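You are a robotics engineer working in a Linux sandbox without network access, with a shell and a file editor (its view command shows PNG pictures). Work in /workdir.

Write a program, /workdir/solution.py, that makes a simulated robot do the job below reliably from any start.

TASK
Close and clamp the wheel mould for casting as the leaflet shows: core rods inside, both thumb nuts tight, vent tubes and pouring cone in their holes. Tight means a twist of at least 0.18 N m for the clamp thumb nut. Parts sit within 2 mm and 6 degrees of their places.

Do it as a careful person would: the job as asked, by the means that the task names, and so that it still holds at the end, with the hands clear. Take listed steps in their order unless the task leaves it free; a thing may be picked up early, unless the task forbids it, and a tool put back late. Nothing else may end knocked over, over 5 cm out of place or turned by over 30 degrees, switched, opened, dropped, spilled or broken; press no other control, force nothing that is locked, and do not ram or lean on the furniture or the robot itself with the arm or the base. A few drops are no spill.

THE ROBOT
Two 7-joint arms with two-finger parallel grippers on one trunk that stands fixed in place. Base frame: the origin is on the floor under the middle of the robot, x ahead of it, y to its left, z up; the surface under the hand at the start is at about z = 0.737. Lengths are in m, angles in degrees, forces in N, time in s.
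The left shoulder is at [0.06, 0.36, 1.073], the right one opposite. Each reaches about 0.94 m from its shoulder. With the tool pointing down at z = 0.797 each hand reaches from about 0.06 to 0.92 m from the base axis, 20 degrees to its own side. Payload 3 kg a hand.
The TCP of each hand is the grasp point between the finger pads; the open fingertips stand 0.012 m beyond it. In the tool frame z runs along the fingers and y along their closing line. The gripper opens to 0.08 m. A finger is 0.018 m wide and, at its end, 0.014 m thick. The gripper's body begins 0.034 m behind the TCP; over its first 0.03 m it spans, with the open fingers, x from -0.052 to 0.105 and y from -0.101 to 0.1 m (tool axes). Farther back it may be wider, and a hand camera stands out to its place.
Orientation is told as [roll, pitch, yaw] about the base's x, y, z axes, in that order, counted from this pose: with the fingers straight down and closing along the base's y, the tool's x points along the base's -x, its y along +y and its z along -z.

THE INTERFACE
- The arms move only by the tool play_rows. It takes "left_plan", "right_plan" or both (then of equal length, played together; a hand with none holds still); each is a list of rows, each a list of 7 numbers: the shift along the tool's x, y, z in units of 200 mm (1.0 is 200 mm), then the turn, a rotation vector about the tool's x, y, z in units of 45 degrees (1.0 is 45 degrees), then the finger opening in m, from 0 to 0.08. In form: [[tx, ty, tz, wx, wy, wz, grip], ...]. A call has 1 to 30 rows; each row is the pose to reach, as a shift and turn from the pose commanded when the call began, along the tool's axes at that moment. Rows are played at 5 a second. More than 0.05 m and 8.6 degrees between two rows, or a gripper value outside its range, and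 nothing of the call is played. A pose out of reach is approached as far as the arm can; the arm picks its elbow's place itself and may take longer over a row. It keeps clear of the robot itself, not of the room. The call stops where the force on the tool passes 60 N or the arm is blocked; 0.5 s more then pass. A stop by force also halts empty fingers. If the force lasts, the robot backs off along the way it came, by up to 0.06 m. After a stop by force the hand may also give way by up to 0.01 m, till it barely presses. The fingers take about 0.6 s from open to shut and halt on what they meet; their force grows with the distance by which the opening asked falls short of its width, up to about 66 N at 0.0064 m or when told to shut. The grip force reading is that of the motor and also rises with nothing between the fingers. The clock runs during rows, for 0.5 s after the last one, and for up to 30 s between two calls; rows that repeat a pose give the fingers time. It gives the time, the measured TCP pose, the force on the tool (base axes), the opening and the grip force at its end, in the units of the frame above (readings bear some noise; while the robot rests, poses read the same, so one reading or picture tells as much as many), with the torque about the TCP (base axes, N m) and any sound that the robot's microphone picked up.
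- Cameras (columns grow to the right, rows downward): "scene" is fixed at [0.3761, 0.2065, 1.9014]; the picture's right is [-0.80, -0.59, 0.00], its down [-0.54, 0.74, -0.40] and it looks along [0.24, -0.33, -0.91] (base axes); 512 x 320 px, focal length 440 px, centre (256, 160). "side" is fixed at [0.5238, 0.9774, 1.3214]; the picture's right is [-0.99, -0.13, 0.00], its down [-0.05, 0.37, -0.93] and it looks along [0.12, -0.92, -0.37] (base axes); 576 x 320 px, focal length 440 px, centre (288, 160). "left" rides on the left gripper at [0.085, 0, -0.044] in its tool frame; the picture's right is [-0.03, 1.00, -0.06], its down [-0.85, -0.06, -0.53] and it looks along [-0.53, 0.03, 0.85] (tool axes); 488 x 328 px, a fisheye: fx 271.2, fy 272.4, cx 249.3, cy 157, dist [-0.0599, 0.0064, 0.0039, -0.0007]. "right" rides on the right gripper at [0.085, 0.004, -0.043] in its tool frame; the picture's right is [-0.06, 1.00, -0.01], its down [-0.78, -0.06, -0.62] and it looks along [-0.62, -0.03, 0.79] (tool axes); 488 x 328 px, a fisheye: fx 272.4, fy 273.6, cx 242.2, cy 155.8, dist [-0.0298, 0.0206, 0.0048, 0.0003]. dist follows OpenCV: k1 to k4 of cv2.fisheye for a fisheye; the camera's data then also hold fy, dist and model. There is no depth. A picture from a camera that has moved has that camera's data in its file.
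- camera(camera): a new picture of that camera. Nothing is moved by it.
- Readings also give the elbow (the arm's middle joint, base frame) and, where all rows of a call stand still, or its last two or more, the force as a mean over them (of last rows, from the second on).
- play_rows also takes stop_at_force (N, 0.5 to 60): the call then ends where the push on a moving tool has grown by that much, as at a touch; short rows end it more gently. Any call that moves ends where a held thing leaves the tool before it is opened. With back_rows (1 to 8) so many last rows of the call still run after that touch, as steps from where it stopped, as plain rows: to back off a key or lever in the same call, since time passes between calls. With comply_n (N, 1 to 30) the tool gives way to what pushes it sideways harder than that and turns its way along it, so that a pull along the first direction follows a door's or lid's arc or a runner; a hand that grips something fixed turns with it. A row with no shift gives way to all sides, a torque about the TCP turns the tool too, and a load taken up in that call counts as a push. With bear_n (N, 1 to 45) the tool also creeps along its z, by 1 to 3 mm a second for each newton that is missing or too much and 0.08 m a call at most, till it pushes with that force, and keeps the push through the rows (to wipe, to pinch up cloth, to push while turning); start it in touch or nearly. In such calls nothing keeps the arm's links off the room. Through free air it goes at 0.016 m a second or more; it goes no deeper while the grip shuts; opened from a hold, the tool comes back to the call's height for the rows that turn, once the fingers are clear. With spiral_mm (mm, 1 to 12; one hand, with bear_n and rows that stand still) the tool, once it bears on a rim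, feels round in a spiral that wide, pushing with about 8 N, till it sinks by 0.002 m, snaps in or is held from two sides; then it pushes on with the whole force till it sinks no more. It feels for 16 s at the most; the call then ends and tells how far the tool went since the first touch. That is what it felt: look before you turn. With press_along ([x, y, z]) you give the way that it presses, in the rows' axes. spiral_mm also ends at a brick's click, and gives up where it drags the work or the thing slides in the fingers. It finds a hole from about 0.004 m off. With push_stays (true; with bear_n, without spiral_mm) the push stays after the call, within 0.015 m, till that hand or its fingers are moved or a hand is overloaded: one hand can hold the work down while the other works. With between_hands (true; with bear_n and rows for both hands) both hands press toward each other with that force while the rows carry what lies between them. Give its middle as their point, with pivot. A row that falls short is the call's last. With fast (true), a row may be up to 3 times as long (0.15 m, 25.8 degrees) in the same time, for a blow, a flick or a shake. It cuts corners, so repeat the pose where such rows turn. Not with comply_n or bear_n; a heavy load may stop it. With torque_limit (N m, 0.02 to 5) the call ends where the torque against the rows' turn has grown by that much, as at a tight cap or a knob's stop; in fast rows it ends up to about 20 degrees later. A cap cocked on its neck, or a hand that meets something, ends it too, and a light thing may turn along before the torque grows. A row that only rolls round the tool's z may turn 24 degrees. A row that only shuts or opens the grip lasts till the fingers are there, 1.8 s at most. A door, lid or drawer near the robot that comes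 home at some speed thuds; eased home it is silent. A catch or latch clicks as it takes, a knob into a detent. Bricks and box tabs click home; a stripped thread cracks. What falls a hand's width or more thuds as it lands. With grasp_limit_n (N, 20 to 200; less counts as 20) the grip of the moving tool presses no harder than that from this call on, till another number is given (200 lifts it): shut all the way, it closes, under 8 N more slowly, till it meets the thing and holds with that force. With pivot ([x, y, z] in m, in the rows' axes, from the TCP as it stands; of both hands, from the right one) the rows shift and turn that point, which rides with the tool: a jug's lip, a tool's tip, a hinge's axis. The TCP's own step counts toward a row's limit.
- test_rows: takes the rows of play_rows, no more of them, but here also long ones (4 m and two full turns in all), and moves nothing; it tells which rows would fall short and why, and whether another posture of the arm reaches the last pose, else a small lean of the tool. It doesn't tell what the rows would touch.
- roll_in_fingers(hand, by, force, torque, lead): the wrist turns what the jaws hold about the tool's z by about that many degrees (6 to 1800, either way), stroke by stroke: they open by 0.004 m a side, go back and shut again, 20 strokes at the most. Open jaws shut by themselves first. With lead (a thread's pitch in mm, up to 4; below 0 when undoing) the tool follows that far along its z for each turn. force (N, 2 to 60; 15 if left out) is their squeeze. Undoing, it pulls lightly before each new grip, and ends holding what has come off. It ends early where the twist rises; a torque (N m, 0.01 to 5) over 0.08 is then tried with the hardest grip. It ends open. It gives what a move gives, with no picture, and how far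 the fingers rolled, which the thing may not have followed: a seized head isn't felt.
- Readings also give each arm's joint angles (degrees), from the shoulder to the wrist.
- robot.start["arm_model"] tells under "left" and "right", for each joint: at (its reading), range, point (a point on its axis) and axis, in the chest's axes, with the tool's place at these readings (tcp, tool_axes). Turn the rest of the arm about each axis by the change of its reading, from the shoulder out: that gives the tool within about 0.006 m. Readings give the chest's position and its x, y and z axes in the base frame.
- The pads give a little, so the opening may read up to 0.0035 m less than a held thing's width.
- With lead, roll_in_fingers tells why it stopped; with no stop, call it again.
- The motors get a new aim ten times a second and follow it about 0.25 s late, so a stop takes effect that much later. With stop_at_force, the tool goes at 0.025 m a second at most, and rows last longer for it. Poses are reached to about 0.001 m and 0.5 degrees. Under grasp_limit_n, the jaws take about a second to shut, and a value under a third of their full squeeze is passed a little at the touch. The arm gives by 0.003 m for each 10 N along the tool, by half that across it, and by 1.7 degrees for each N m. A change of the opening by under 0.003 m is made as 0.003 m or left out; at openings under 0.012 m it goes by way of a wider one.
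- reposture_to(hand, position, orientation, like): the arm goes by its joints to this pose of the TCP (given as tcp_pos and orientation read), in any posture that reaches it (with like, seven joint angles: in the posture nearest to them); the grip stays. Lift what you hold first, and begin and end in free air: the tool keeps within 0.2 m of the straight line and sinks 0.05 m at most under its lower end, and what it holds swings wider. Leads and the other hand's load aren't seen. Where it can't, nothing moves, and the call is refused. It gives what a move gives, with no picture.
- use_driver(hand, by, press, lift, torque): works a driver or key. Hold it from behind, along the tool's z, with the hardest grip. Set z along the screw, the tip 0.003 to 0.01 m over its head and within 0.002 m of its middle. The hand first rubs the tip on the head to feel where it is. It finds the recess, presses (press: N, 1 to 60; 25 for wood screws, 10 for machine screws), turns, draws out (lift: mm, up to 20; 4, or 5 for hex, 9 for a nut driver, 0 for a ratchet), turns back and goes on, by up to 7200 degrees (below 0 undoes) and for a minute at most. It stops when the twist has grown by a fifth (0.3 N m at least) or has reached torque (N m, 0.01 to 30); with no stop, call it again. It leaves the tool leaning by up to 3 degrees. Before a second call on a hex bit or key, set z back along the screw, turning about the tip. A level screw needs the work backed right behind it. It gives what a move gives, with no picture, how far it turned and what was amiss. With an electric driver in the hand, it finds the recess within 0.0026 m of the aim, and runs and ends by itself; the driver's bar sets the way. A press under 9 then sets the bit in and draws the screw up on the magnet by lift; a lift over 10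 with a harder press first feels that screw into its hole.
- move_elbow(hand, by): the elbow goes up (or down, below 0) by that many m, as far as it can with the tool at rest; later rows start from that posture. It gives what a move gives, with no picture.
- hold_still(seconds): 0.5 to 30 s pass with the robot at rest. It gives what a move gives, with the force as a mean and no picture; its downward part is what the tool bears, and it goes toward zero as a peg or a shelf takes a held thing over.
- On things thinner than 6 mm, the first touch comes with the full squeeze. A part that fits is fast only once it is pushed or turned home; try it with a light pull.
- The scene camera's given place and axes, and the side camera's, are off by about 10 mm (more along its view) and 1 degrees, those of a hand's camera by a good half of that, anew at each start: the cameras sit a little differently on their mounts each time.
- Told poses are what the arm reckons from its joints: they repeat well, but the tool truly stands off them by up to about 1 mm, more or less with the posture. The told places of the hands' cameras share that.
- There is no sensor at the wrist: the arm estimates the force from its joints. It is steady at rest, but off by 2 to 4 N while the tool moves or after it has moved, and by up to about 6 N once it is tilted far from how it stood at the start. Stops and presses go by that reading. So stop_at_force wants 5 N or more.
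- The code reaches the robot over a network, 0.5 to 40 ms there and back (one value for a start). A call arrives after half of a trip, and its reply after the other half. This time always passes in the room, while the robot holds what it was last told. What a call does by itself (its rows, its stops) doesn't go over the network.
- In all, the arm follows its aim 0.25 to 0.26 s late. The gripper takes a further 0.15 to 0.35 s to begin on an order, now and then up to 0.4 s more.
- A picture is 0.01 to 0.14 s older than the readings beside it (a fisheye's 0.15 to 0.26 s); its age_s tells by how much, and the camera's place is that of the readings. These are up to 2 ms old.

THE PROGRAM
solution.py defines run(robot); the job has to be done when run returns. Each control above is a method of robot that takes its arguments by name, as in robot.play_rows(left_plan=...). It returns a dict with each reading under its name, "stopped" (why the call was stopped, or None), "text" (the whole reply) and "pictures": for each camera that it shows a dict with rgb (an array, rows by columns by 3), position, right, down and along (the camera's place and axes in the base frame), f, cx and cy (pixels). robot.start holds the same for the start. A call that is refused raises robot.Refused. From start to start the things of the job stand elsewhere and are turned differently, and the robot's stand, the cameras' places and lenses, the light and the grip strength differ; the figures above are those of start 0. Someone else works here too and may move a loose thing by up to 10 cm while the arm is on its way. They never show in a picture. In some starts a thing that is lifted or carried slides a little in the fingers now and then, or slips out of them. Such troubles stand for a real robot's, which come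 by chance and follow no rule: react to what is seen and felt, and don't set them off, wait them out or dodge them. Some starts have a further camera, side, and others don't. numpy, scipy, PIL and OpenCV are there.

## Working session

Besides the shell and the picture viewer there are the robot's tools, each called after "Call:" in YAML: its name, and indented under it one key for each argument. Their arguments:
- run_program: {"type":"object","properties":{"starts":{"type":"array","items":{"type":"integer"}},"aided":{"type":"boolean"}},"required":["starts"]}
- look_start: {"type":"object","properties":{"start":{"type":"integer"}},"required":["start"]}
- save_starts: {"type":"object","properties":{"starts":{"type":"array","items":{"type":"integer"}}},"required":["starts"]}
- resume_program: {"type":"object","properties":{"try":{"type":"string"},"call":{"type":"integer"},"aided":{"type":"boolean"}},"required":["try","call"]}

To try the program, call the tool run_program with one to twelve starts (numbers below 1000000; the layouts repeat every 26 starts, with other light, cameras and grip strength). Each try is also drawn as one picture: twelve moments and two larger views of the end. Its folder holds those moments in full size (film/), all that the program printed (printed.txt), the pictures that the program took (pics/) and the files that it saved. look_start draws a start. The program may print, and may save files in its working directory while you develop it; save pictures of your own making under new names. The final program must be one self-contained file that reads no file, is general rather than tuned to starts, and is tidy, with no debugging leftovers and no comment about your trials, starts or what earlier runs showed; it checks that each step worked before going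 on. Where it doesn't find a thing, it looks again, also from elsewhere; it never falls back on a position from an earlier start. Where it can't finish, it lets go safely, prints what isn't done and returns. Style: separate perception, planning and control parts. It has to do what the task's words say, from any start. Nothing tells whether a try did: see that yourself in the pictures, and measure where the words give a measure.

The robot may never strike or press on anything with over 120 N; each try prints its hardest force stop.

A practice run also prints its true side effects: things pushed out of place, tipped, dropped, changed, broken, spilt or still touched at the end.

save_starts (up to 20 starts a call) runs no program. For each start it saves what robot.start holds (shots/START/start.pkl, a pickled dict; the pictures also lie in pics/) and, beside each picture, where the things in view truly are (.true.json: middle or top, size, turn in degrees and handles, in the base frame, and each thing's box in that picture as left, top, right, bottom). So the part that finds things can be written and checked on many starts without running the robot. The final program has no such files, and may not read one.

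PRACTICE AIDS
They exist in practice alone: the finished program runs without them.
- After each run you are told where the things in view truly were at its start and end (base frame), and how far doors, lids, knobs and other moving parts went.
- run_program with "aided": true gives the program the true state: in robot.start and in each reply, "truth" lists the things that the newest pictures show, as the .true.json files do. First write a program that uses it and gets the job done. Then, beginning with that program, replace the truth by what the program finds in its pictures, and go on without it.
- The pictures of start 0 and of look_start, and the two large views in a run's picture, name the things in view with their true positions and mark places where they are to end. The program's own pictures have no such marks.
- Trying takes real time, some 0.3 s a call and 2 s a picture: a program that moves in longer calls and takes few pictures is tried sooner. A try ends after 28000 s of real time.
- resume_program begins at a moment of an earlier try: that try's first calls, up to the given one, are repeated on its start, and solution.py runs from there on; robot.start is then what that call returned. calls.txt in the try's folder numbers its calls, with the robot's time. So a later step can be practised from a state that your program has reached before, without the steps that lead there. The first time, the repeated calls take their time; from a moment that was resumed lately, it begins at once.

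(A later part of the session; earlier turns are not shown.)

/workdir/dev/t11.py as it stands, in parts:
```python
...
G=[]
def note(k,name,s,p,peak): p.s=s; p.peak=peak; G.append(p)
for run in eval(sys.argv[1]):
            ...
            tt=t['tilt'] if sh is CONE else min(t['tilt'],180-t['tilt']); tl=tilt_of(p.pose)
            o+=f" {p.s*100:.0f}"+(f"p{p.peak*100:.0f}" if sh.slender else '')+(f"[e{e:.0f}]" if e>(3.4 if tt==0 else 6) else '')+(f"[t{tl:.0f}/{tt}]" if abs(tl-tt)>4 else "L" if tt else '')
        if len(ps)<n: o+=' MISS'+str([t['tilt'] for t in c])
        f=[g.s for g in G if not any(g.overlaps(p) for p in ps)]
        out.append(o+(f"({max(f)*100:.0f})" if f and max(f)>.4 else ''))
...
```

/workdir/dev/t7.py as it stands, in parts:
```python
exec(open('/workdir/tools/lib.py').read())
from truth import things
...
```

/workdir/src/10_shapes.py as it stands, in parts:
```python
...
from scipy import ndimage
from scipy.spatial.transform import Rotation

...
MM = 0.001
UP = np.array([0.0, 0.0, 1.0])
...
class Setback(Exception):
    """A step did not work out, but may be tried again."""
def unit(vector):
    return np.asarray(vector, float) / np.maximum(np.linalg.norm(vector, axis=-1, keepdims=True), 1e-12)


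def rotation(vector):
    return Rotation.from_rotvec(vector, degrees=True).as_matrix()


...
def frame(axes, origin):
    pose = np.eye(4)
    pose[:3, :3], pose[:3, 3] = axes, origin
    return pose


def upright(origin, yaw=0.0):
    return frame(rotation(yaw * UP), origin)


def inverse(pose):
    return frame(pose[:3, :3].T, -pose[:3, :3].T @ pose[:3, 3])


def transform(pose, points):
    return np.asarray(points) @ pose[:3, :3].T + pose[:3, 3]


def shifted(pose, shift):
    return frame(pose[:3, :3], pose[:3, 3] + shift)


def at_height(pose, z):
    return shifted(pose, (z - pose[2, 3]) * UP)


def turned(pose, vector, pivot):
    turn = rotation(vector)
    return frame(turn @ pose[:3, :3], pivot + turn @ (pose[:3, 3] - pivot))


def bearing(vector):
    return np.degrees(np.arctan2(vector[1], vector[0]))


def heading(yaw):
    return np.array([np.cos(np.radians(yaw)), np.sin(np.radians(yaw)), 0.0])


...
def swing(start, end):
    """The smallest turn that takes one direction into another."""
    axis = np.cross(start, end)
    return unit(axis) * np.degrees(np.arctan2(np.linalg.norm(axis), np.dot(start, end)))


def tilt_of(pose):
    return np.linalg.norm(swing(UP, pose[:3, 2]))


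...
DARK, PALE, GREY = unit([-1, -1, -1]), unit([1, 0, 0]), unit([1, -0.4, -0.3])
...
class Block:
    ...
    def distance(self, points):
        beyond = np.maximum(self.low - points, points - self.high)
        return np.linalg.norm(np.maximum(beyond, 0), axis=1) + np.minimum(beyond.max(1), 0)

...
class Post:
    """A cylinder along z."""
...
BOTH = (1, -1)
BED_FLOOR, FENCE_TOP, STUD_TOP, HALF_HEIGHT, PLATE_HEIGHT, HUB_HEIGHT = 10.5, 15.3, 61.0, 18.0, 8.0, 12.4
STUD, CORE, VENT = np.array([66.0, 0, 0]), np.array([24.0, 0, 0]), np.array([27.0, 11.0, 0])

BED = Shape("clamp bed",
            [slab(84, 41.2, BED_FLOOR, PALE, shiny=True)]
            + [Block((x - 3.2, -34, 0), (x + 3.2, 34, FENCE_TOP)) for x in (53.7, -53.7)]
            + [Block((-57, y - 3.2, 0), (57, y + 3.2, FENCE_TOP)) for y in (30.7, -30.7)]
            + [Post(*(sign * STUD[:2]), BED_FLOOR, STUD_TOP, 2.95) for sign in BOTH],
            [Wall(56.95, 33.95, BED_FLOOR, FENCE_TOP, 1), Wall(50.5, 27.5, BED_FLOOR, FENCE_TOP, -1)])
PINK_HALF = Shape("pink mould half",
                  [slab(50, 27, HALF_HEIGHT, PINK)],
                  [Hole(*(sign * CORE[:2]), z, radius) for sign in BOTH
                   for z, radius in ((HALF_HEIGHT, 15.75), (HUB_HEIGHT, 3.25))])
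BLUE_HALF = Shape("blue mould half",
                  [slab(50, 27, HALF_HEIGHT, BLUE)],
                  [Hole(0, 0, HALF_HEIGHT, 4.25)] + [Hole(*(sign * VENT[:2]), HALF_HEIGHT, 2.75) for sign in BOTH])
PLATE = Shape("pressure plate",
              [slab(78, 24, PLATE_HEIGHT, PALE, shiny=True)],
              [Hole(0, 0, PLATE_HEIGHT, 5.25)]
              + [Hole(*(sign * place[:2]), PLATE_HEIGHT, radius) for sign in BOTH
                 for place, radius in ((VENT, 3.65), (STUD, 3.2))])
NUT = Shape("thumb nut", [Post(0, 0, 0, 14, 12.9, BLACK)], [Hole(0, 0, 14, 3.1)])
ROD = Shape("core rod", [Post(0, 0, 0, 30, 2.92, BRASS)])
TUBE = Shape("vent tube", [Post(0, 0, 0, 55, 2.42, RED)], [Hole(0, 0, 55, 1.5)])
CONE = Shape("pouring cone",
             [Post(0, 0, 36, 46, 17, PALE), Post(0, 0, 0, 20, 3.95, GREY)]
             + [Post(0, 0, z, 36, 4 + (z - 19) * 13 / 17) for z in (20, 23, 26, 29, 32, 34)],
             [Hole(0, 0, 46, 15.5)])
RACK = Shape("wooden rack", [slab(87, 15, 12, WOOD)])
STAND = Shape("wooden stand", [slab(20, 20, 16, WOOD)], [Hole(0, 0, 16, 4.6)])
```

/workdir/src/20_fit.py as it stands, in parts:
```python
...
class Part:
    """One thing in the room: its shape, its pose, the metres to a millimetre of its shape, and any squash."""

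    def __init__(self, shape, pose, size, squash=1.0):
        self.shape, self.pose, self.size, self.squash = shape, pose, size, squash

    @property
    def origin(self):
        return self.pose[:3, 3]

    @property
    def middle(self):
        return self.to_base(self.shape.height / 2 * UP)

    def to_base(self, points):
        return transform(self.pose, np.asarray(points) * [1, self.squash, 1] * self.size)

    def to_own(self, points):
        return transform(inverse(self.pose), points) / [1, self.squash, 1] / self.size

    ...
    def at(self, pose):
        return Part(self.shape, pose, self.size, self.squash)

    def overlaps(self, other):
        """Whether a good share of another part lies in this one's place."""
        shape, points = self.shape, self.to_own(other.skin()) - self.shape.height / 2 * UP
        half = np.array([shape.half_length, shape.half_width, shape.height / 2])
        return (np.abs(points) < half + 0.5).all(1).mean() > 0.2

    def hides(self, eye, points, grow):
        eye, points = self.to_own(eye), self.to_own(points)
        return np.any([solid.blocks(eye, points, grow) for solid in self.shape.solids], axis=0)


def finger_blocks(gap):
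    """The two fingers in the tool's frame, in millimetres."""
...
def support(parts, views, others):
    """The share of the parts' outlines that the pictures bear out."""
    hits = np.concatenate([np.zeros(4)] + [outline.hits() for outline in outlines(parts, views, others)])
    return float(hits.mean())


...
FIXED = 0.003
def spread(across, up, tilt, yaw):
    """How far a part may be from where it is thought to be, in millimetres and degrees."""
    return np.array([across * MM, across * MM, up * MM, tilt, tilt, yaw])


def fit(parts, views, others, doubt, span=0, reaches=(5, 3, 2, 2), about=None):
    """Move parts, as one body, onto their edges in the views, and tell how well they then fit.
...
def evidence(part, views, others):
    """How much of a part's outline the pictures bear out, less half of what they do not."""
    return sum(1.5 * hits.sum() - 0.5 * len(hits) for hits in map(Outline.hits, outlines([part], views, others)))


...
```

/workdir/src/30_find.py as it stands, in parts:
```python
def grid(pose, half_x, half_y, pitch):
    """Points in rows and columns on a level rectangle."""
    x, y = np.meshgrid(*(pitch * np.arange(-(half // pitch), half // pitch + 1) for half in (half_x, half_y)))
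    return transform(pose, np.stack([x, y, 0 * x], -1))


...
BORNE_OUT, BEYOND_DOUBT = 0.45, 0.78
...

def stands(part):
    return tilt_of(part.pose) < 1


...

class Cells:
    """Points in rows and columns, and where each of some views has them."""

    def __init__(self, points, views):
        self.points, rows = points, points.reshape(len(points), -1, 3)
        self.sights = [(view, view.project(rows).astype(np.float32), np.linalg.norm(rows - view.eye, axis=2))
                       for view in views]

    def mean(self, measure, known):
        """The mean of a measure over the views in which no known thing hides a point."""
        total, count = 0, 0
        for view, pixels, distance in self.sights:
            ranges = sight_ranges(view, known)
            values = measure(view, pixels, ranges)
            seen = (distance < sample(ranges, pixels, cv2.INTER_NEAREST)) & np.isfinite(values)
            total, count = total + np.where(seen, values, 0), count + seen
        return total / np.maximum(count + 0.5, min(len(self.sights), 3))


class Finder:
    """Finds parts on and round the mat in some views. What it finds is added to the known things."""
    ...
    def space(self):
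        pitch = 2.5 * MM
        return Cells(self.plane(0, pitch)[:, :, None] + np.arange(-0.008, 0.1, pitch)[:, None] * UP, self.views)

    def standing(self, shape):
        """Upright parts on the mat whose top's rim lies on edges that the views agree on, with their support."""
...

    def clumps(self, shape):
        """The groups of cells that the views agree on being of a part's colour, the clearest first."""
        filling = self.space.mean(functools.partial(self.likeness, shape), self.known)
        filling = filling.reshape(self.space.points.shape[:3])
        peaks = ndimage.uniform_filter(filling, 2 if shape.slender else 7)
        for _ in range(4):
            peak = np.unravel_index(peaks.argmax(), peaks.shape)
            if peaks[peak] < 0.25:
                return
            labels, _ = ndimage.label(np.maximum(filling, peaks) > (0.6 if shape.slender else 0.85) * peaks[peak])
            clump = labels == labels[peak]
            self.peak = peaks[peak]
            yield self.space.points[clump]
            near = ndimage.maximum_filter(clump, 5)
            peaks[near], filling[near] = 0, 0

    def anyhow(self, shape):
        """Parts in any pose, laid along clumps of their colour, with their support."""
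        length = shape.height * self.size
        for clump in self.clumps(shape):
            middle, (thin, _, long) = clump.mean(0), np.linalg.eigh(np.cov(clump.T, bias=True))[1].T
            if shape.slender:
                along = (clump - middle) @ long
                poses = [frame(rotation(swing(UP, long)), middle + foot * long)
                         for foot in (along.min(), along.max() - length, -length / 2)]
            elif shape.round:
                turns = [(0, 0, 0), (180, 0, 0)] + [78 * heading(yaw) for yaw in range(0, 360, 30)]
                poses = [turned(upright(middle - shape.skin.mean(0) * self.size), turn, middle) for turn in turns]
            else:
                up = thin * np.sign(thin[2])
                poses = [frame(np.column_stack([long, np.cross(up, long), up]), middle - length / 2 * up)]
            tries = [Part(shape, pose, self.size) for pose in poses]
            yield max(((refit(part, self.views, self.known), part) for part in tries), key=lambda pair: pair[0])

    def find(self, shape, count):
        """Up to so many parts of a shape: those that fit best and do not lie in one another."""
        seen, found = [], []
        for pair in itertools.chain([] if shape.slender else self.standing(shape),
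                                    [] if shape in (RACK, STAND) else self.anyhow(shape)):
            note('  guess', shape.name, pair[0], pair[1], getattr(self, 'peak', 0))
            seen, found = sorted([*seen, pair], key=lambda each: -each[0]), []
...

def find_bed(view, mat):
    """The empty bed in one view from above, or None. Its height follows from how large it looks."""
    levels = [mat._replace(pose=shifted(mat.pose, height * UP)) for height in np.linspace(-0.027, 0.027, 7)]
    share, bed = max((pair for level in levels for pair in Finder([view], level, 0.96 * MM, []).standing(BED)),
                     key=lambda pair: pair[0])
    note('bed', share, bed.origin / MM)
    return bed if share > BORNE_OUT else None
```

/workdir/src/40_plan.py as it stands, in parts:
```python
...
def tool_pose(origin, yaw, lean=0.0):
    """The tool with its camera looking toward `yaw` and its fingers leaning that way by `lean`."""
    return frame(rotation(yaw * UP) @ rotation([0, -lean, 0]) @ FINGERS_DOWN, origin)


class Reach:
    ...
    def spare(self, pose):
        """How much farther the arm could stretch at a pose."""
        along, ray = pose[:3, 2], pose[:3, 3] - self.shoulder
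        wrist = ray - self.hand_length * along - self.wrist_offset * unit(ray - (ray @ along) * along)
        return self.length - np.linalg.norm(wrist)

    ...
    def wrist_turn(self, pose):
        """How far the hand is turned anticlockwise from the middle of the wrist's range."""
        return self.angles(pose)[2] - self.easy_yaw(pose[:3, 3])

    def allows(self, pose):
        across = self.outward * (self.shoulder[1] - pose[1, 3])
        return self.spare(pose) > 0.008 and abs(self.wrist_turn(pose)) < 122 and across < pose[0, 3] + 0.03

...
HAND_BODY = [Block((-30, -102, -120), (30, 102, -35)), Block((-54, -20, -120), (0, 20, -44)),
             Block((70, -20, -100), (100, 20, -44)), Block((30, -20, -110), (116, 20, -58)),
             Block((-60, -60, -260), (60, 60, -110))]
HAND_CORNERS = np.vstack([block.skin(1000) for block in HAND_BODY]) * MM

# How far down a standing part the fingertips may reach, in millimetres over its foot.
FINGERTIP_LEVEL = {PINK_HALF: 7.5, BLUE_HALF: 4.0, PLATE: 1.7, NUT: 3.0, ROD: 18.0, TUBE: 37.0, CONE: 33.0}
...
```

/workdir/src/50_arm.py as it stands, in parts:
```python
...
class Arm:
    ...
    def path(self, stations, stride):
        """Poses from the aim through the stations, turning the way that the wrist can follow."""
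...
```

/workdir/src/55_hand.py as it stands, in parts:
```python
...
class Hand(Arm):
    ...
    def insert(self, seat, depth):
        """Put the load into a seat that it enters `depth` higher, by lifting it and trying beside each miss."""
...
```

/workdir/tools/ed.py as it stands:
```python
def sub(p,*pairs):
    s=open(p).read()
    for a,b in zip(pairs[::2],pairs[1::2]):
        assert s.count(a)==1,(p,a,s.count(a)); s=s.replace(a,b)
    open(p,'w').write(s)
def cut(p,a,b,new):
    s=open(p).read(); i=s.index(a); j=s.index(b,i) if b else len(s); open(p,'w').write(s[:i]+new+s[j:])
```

```bash
cd /workdir && python3 - <<'E'
import sys; sys.path.insert(0,'/workdir/tools')
from ed import *
F='/workdir/src/30_find.py'
cut(F,'def stands(part):','class Cells:','''def fit_freely(part, views, others):
    """Fit a part that may be tilted, and tell its support. One that turns out nearly upright is taken to stand."""
    share = fit([part], views, others, spread(4, 4, 12, 10), 0, (7, 5, 4, 3, 2, 2))
    if part.pose[2, 2] < 0 and part.shape is not CONE:
        part.pose = turned(part.pose, 180 * part.pose[:3, 0], part.middle)
    if tilt_of(part.pose) > (7 if part.shape.round else 1.8):
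        return share
    part.pose = turned(part.pose, swing(part.pose[:3, 2], UP), part.middle)
    return fit([part], views, others, spread(2, 2, FIXED, FIXED if part.shape.round else 2), 0, (3, 2))


''')
cut(F,'    def clumps(self, shape):','def find_bed','''    def clumps(self, shape):
        """The groups of cells that the views agree on being of a part's colour, with how well they agree."""
        filling = self.space.mean(functools.partial(self.likeness, shape), self.known)
        filling = filling.reshape(self.space.points.shape[:3])
        peaks = ndimage.uniform_filter(filling, 2 if shape.slender else 7)
        for _ in range(4):
            peak = np.unravel_index(peaks.argmax(), peaks.shape)
            if peaks[peak] < 0.25:
                return
            labels, _ = ndimage.label(np.maximum(filling, peaks) > (0.6 if shape.slender else 0.85) * peaks[peak])
            clump = labels == labels[peak]
            yield peaks[peak], self.space.points[clump]
            near = ndimage.maximum_filter(clump, 5)
            peaks[near], filling[near] = 0, 0

    def anyhow(self, shape):
        """Parts in any pose, laid along clumps of their colour, with their support."""
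        length = shape.height * self.size
        for agreement, clump in self.clumps(shape):
            middle, (thin, _, long) = clump.mean(0), np.linalg.eigh(np.cov(clump.T, bias=True))[1].T
            if shape.slender:
                along = (clump - middle) @ long
                poses = [frame(rotation(swing(UP, long)), middle + foot * long)
                         for foot in (along.min() + MM, along.max() - MM - length, -length / 2)]
            elif shape.round:
                turns = [(0, 0, 0), (180, 0, 0)] + [75 * heading(yaw) for yaw in range(0, 360, 30)]
                poses = [turned(upright(middle - shape.skin.mean(0) * self.size), turn, middle) for turn in turns]
            else:
                up = thin * np.sign(thin[2])
                poses = [frame(np.column_stack([long, np.cross(up, long), up]), middle - length / 2 * up)]
            tries = [(fit_freely(part, self.views, self.known), part)
                     for part in (Part(shape, pose, self.size) for pose in poses)]
            share, part = max(tries, key=lambda pair: evidence(pair[1], self.views, self.known))
            yield share * min(1, 0.4 + agreement), part

    def find(self, shape, count):
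        """Up to so many parts of a shape: those that fit best and lie neither in one another nor in other things."""
        seen, found = [], []
        solid = [] if shape.round else self.known
        for pair in itertools.chain([] if shape.slender else self.standing(shape),
                                    [] if shape in (RACK, STAND) else self.anyhow(shape)):
            note('  guess', shape.name, *pair)
            seen, found = sorted([*seen, pair], key=lambda each: -each[0]), []
            for share, part in seen:
                if share > BORNE_OUT and not any(other.encloses(part) for other in solid + [each[1] for each in found]):
                    found.append((share, part))
            if len(found) >= count and found[count - 1][0] > BEYOND_DOUBT - 0.1 * shape.round:
                break
        parts = [self.grounded(part) for _, part in found[:count]]
        self.known += parts
        return parts

    def grounded(self, part):
        """A slender part's height is seen poorly, so one that stands near the mat's level is put on it."""
        racked = any(thing.shape is RACK and thing.encloses(part) for thing in self.known)
        level = self.mat.pose[2, 3] + racked * RACK_FLOOR * self.size
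        if part.shape.slender and part.stands and abs(part.origin[2] - level) < 6 * MM + racked * 2 * MM:
            part.pose = at_height(part.pose, level)
        return part


''')
sub(F,'np.linalg.norm(rows - view.eye, axis=2))\n                       for view in views]','np.linalg.norm(rows - view.eye, axis=2).astype(np.float16))\n                       for view in views]')
open(F,'a').write('''

def find_mould(mould, views, mat):
    """Bring the bed and what is on it to where the views show them. Tells whether they were found."""
    def moved_to(bed):
        move = min((bed @ upright((0, 0, 0), yaw) @ inverse(mould[0].pose) for yaw in (0, 180)),
                   key=lambda pose: -pose[0, 0])
        parts = [part.at(move @ part.pose) for part in mould]
        return fit(parts, views, parts, spread(5, 0.1, FIXED, 4), 10, (8, 5, 3, 2, 2)), parts

    share, parts = moved_to(mould[0].pose)
    if share < BORNE_OUT:
        beds = [bed for _, bed in Finder(views, mat, mould[0].size, []).standing(BED)]
        share, parts = max((moved_to(at_height(bed.pose, mat.pose[2, 3])) for bed in beds), key=lambda pair: pair[0])
    if share > BORNE_OUT:
        for part, seen in zip(mould, parts):
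            part.pose = seen.pose
    return share > BORNE_OUT
''')
sub('/workdir/src/10_shapes.py','''BED_FLOOR, FENCE_TOP, STUD_TOP, HALF_HEIGHT, PLATE_HEIGHT, HUB_HEIGHT = 10.5, 15.3, 61.0, 18.0, 8.0, 12.4
''','''BED_FLOOR, FENCE_TOP, STUD_TOP, RACK_FLOOR = 10.5, 15.3, 61.0, 2.0
HALF_HEIGHT, PLATE_HEIGHT, HUB_HEIGHT, STEM_RADIUS = 18.0, 8.0, 12.4, 3.95
''','Post(0, 0, 0, 20, 3.95, GREY)','Post(0, 0, 0, 20, STEM_RADIUS, GREY)')
cut('/workdir/src/20_fit.py','    def overlaps(self','    def hides(self','''    def encloses(self, other):
        """Whether a good share of another part lies in this one's place."""
        shape, points = self.shape, self.to_own(other.skin())
        height = BED_FLOOR if shape is BED else shape.height
        half = np.array([shape.half_length, shape.half_width, height / 2])
        return (np.abs(points - height / 2 * UP) < half + (0.5 if shape.round else -1)).all(1).mean() > 0.12

''')
sub('/workdir/src/20_fit.py','''    def to_base(self''','''    @property
    def stands(self):
        return tilt_of(self.pose) < 1

    def to_base(self''')
sub('/workdir/dev/t11.py','def note(k,name,s,p,peak): p.s=s; p.peak=peak;','def note(k,name,s,p): p.s=s;','''+(f"p{p.peak*100:.0f}" if sh.slender else '')''','','g.overlaps(p)','g.encloses(p)')

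open('/workdir/src/35_scene.py','w').write('''

# What a hand has to keep clear of: points on things, the level under them, and the least room to leave.
Surroundings = namedtuple("Surroundings", "points floor leeway")


class Scene:
    """What is known of the work place. The mould is the bed with all that has been put on it."""

    def __init__(self, mat):
        self.mat = mat
        self.mould, self.loose, self.fixtures = [], [], []
        self.mishaps = 0

    @property
    def bed(self):
        return self.mould[0]

    @property
    def floor(self):
        return self.mat.pose[2, 3]

    def fitted(self, shape):
        return [part for part in self.mould if part.shape is shape]

    def things(self, *but):
        return [thing for thing in self.mould + self.loose + self.fixtures if thing not in but]

    def top(self):
        return max((thing.skin()[:, 2].max() for thing in self.things()), default=self.floor + 0.12)

    def around(self, *parts):
        """All but some parts, and the leaflet, which stands along the mat's far edge and leans back.

        Each grip that came to nothing asks for more room next time.
        """
        foot = self.mat.pose @ frame(rotation([0, -60, 0]), (self.mat.half_depth + 0.012, 0, 0))
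        leaflet = grid(foot @ upright((0.15, 0, 0)), 0.15, 0.24, 0.0099).reshape(-1, 3)
        floor = min([self.floor] + [part.skin()[:, 2].min() for part in parts])
        return Surroundings(np.vstack([thing.skin() for thing in self.things(*parts)] + [leaflet]), floor,
                            (0.5 + 0.7 * self.mishaps) * MM)
''')
P='/workdir/src/40_plan.py'
cut(P,'# How far down a standing part',None,'''# How far down a standing part the fingertips may reach, and where a lying one is taken, in millimetres from its foot.
FINGERTIP_LEVEL = {PINK_HALF: 7.5, BLUE_HALF: 4.0, PLATE: 1.7, NUT: 3.0, ROD: 18.0, TUBE: 37.0, CONE: 33.0}
SIDE_GRIP_LEVEL = {ROD: 1.0, TUBE: 14.0, CONE: 8.5}
PITCHES = (0, 7, -7, 14, -14, 20, -20, 25, -25, 28, -28, 31, -31, 35, -35, 40, -40)
MARGINS = (12 * MM, 6 * MM)

# A grip: the tool's pose in the part's frame, the width that is gripped, and how wide the fingers open round it.
Grip = namedtuple("Grip", "hold width opening")
# One hand's move of a part from one pose to another. A part that lies is picked up by the other hand first.
Move = namedtuple("Move", "cost side part grip start goal pickup", defaults=[None] * 6)
NO_MOVE = Move(np.inf)


def cheapest(moves):
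    return min([NO_MOVE, *moves], key=lambda move: move.cost)


def guises(shape, pose):
    """The poses in which a part looks just the same."""
    return [pose @ upright((0, 0, 0), yaw) for yaw in range(0, 360, 8 if shape.round else 180)]


def grip_on(part, pitch, margin, along=0.0):
    """A grip from above that closes along the part's y and leans about it."""
    fingertip = (12 * np.cos(np.radians(pitch)) + 9 * abs(np.sin(np.radians(pitch)))) * MM
    place = np.array([along, 0, FINGERTIP_LEVEL[part.shape]]) * part.size + fingertip * UP
    width = 2 * part.shape.half_width * part.size
    return Grip(tool_pose(place, 0, pitch), width, width + margin)


def side_grip(part, margin):
    """A grip on the lower end of a rod, a tube or the cone's stem, with the fingertips just past its axis."""
    width = 2 * (STEM_RADIUS if part.shape is CONE else part.shape.half_width) * part.size
    return Grip(tool_pose((-11.7 * MM, 0, SIDE_GRIP_LEVEL[part.shape] * part.size), 0, 90), width, width + margin)


def is_side_grip(grip):
    return grip.hold[2, 2] > -0.1


def clearance(tool, opening, obstacles):
    """The least room between the hand and the obstacles' points on a straight way down to a pose."""
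    obstacles = obstacles[np.linalg.norm((obstacles - tool[:3, 3])[:, :2], axis=1) < 0.22]
    local = transform(inverse(tool), np.vstack([obstacles - rise * UP for rise in (0, 0.02, 0.05)])) / MM
    local = local[(local[:, 2] < 25) & (np.abs(local[:, :2]) < 130).all(1)]
    return min(block.distance(local).min(initial=99) for block in HAND_BODY + finger_blocks(opening + 2 * MM)) * MM


def pose_cost(reach, tool, opening, around):
    """How awkward a pose is for an arm; infinite where it is out of reach or the hand has no room."""
    if not (reach.allows(tool) and reach.allows(shifted(tool, 0.1 * UP))) or tool[2, 2] > -0.6:
        return np.inf
    fingertips = transform(tool, [(x * 9 * MM, y * (opening / 2 + 14 * MM), 12 * MM) for x in BOTH for y in BOTH])
    if fingertips[:, 2].min() < around.floor - 0.5 * MM:
        return np.inf
    room = min(clearance(tool, opening, around.points), transform(tool, HAND_CORNERS)[:, 2].min() - around.floor)
    if room < around.leeway:
        return np.inf
    from_straight = reach.wrist_turn(tool) - 25 * reach.outward
    return 4 * MM / min(room, 12 * MM) + (from_straight / 100) ** 2 + 0.01 / min(reach.spare(tool), 0.2)


def easiest(poses, reach, grip, around):
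    """Of some poses of a part, the one that suits an arm and a grip best, with its cost."""
    costs = [pose_cost(reach, pose @ grip.hold, grip.opening, around) for pose in poses]
    return (min(costs), poses[np.argmin(costs)]) if poses else (np.inf, None)


def plan_carry(part, goals, reaches, around, pitches):
    """The best arm and grip from above to take a part to one of the goals."""
    best, starts = NO_MOVE, guises(part.shape, part.pose)
    offsets = (0.0,) if part.shape.round else (0.0, 15.0, -15.0, 30.0, -30.0)
    for margin, along, pitch, (side, reach) in itertools.product(MARGINS, offsets, pitches, reaches.items()):
        grip, ends = grip_on(part, pitch, margin, along), []
        cost = abs(pitch) / 5 + abs(along) / 6 + 2 * MARGINS.index(margin)
        for choices in (starts, goals):
            if cost < best.cost:
                more, pose = easiest(choices, reach, grip, around)
                cost, ends = cost + more, [*ends, pose]
        best = cheapest([best, Move(cost, side, part, grip, *ends)])
    return best


def plan_hand_over(part, goals, reaches, around):
    """The best way for one hand to pick up a lying part, and for the other to take it on to one of the goals."""
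    moves, grip = [], grip_on(part, 0, MARGINS[0])
    for giver, taker in itertools.permutations(reaches):
        onward, goal = easiest(goals, reaches[taker], grip, around)
        for sign, margin in itertools.product(BOTH if part.shape.slender else (1,), MARGINS):
            axis, first = sign * part.pose[:3, 2], side_grip(part, margin)
            across = unit(np.cross(UP, axis))
            start = frame(np.column_stack([np.cross(across, axis), across, axis]),
                          part.middle - part.shape.height / 2 * part.size * axis)
            cost = onward + easiest([start], reaches[giver], first, around)[0] + 2 * MARGINS.index(margin)
            moves.append(Move(cost, taker, part, grip, None, goal, Move(cost, giver, part, first, start)))
    return cheapest(moves)


def plan_move(part, goals, reaches, around, pitches=PITCHES):
    goals = [pose for goal in goals for pose in guises(part.shape, goal)]
    if part.shape in SIDE_GRIP_LEVEL and tilt_of(part.pose) > 42:
        return plan_hand_over(part, goals, reaches, around)
    return plan_carry(part, goals, reaches, around, pitches)


def plan_drag(part, reaches, around):
    """How to slide a part toward more room with the shut fingers on its top. This also tips a nut off its rim."""
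    skin = part.skin()
    walls = KDTree(around.points[around.points[:, 2] > skin[:, 2].min() + 2 * MM])
    ways = [heading(yaw) for yaw in range(0, 360, 15)]
    if part.shape is NUT and not part.stands:
        ways = [heading(bearing(sign * part.pose[:3, 2])) for sign in BOTH]
    way = max(ways, key=lambda way: sum(np.sqrt(walls.query(skin + far * MM * way)[0].min()) for far in (5, 10, 15, 20)))
    top = upright(skin[skin[:, 2] > skin[:, 2].max() - MM].mean(0))
    moves = []
    for (side, reach), off, yaw in itertools.product(reaches.items(), (0, 4, 7), range(0, 360, 15)):
        tool = top @ tool_pose(off * MM * way + 12 * MM * UP, yaw)
        grip = Grip(inverse(part.pose) @ tool, 0.0, 0.0)
        moves.append(Move(pose_cost(reach, tool, 0, around) + off / 4, side, part, grip, part.pose,
                          shifted(part.pose, 0.02 * way)))
    return cheapest(moves)


def free_spots(part, scene):
    """Poses on the near half of the mat in which a part can be put down, those next to the bed first."""
    mat = scene.mat
    spots = grid(mat.pose @ upright((-0.35 * mat.half_depth, 0, 0)), 0.065, mat.half_length - 0.07, 0.03).reshape(-1, 3)
    room = KDTree(scene.around(part).points[:, :2]).query(spots[:, :2])[0]
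    room = np.minimum(room - part.shape.half_length * part.size, 0.05)
    order = np.argsort(np.linalg.norm(spots - scene.bed.origin, axis=1) - 5 * room)
    return [frame(mat.pose[:3, :3], spot) for spot in spots[order][room[order] > 0.012][:16]]


def plan_step(parts, goal, reaches, scene):
    """The next move toward getting one of some like parts to a goal, and its kind: fit, aside or drag.

    A part that lies in the goal's way comes first. Where no grip serves both ends, the part is put down on a free
    spot, or else a neighbour is, or else it is dragged clear.
    """
    def direct(part, *ignored):
        return plan_move(part, [goal], reaches, scene.around(part, *ignored), (0,) if part.shape is NUT else PITCHES)

    def aside(part, spots, *ignored):
        return plan_move(part, spots, reaches, scene.around(part, *ignored))

    def choices():
        yield "fit", cheapest(map(direct, parts))
        for part in parts:
            stages = (spot for spot in free_spots(part, scene) if direct(part.at(spot), part).side)
            stages = list(itertools.islice(stages, 4))
            yield "aside", aside(part, stages)
            for other in scene.loose:
                if 0 < np.linalg.norm(other.origin - part.origin) < 0.16 and aside(part, stages, other).side:
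                    spots = free_spots(other, scene)
                    spots = [spot for spot in spots if np.linalg.norm(spot[:3, 3] - part.origin) > 0.16]
                    yield "aside", aside(other, spots[:4])
        yield "drag", cheapest(plan_drag(part, reaches, scene.around(part)) for part in parts)

    parts = [part for part in parts if np.linalg.norm((part.middle - goal[:3, 3])[:2]) < 0.05] or parts
    for kind, move in choices():
        if move.side:
            return kind, move
    raise Setback(f"there is no room to take the {parts[0].shape.name}")
''')
sub('/workdir/src/10_shapes.py','from scipy.spatial.transform','from scipy.spatial import KDTree\nfrom scipy.spatial.transform')
E
cat dev/t7.py
```

```text
exec(open('/workdir/tools/lib.py').read())
from truth import things
for st in eval(sys.argv[1]):
    d=pickle.load(open(f'shots/{st}/start.pkl','rb')); sc=true_scene(things(st)); bed=sc.bed; s=bed.size
    R={k:Reach(d,k) for k in('left','right')}; out=[]; t0=time.time()
    for sh,pl in [(PINK_HALF,10.5*UP)]+[(ROD,k*CORE+13.5*UP) for k in BOTH]+[(BLUE_HALF,28.5*UP),(PLATE,46.5*UP)]+[(NUT,k*STUD+60*UP) for k in BOTH]+[(TUBE,k*VENT+36*UP) for k in BOTH]+[(CONE,36*UP)]:
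        c=[p for p in sc.loose if p.shape is sh]; goal=bed.pose@upright(pl*s)
        if not c: sc.mould.append(Part(sh,goal,s)); continue
        for k in range(4):
            try: P,fin=plan_step(c,goal,R,sc)
            except Setback: out.append(f'{sh.name} NONE'); p=c[0]; break
            p=P.part
            if not fin or P.cost>3.5: out.append(f"{'' if fin else 'STAGE '}{p.shape.name.split()[-1]} {P.side[0]} c{P.cost:.1f} p{-rotation_vector(P.grip.hold[:3,:3]@FINGERS_DOWN)[1]:.0f} a{P.grip.hold[0,3]/MM:.0f} m{(P.grip.opening-width_of(p))/MM:.0f}")
            p.pose=P.goal
            if fin: break
        sc.loose.remove(p); p.pose=goal; sc.mould.append(p)
    print(st,round(time.time()-t0),*out,sep=' | ',flush=True)
```

```bash
cd /workdir && ls -la . src dev tools && cat build.sh && wc -l src/*.py
```

```text
.:
total 116
drwxr-xr-x 11 agent agent  4096 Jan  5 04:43 .
drwxr-xr-x 22 root  root   4096 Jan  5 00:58 ..
-rwxr-xr-x  1 agent agent   284 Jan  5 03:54 build.sh
drwxr-xr-x  2 agent agent  4096 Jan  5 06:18 cache
drwxr-xr-x  2 agent agent  4096 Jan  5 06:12 dev
drwxr-xr-x  2 agent agent  4096 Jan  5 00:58 pics
drwxr-xr-x 40 agent agent  4096 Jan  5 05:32 runs
drwxr-xr-x 42 agent agent  4096 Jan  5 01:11 shots
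-rw-r--r--  1 agent agent 68124 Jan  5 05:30 solution.py
drwxr-xr-x  2 agent agent  4096 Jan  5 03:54 src
drwxr-xr-x  3 agent agent  4096 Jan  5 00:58 start0
drwxr-xr-x  2 agent agent  4096 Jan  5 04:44 tools
drwxr-xr-x  2 agent agent  4096 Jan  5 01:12 view

dev:
total 168
drwxr-xr-x  2 agent agent  4096 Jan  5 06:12 .
drwxr-xr-x 11 agent agent  4096 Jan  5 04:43 ..
-rw-r--r--  1 agent agent  3679 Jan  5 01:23 base.py
-rw-r--r--  1 agent agent   947 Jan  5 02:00 common.py
-rw-r--r--  1 agent agent  1595 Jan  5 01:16 ex1.py
-rw-r--r--  1 agent agent   723 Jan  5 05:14 ex10.py
-rw-r--r--  1 agent agent  1197 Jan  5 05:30 ex11.py
-rw-r--r--  1 agent agent  2526 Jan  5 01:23 ex2.py
-rw-r--r--  1 agent agent  1034 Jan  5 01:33 ex3.py
-rw-r--r--  1 agent agent  1595 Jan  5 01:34 ex4.py
-rw-r--r--  1 agent agent  6454 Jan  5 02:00 ex5.py
-rw-r--r--  1 agent agent  1655 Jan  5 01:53 ex6.py
-rw-r--r--  1 agent agent  1198 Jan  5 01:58 ex7.py
-rw-r--r--  1 agent agent  2233 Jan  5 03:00 ex8.py
-rw-r--r--  1 agent agent  1633 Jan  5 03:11 ex9.py
-rw-r--r--  1 agent agent 10295 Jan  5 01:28 geo.py
-rw-r--r--  1 agent agent   889 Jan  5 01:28 geo2.py
-rw-r--r--  1 agent agent  1033 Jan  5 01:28 geo3.py
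-rw-r--r--  1 agent agent  2754 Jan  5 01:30 leaf.py
-rw-r--r--  1 agent agent  1187 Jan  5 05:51 stub.py
-rw-r--r--  1 agent agent  1396 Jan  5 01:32 t1.py
-rw-r--r--  1 agent agent  1718 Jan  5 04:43 t10.py
-rw-r--r--  1 agent agent  1493 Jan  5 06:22 t11.py
-rw-r--r--  1 agent agent   953 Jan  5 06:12 t12.py
-rw-r--r--  1 agent agent   837 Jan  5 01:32 t2.py
-rw-r--r--  1 agent agent  1269 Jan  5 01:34 t3.py
-rw-r--r--  1 agent agent  1181 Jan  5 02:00 t4.py
-rw-r--r--  1 agent agent   970 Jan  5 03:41 t5.py
-rw-r--r--  1 agent agent   543 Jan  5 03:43 t6.py
-rw-r--r--  1 agent agent  1210 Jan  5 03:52 t7.py
-rw-r--r--  1 agent agent  1447 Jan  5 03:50 t8.py
-rw-r--r--  1 agent agent   564 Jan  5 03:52 t9.py
-rw-r--r--  1 agent agent   386 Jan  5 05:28 v1.py
-rw-r--r--  1 agent agent   703 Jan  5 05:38 v2.py
-rw-r--r--  1 agent agent   817 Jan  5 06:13 v3.py
-rw-r--r--  1 agent agent   792 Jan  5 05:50 v4.py
-rw-r--r--  1 agent agent  2918 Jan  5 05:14 wrap.py
-rw-r--r--  1 agent agent  5651 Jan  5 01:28 x.pkl

src:
total 100
drwxr-xr-x  2 agent agent  4096 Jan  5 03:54 .
drwxr-xr-x 11 agent agent  4096 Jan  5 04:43 ..
-rw-r--r--  1 agent agent 11429 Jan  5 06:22 10_shapes.py
-rw-r--r--  1 agent agent 13799 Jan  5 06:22 20_fit.py
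-rw-r--r--  1 agent agent 12420 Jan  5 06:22 30_find.py
-rw-r--r--  1 agent agent  1548 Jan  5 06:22 35_scene.py
-rw-r--r--  1 agent agent 12004 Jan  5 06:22 40_plan.py
-rw-r--r--  1 agent agent  6035 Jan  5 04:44 50_arm.py
-rw-r--r--  1 agent agent 11737 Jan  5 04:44 55_hand.py
-rw-r--r--  1 agent agent  9441 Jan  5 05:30 60_job.py

tools:
total 44
drwxr-xr-x  2 agent agent 4096 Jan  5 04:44 .
drwxr-xr-x 11 agent agent 4096 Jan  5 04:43 ..
-rw-r--r--  1 agent agent  297 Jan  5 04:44 ed.py
-rw-r--r--  1 agent agent  541 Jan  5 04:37 hist.py
-rw-r--r--  1 agent agent 1055 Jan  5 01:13 lay.py
-rw-r--r--  1 agent agent 3669 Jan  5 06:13 lib.py
-rw-r--r--  1 agent agent 1046 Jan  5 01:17 mont.py
-rw-r--r--  1 agent agent  785 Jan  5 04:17 pics.py
-rw-r--r--  1 agent agent 1400 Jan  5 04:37 replay.py
-rw-r--r--  1 agent agent 1338 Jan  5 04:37 slides.py
-rw-r--r--  1 agent agent  733 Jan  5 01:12 truth.py
#!/bin/sh
# build.sh [dev files]  |  build.sh final
cd /workdir
if [ "$1" = final ]; then cat src/*.py | grep -v '^ *note(' > solution.py; else cat src/*.py "$@" dev/wrap.py > solution.py; fi
python3 -c "import ast;ast.parse(open('/workdir/solution.py').read())" && wc -l solution.py
  271 src/10_shapes.py
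  285 src/20_fit.py
  226 src/30_find.py
   41 src/35_scene.py
  226 src/40_plan.py
  115 src/50_arm.py
  232 src/55_hand.py
  187 src/60_job.py
 1583 total
```

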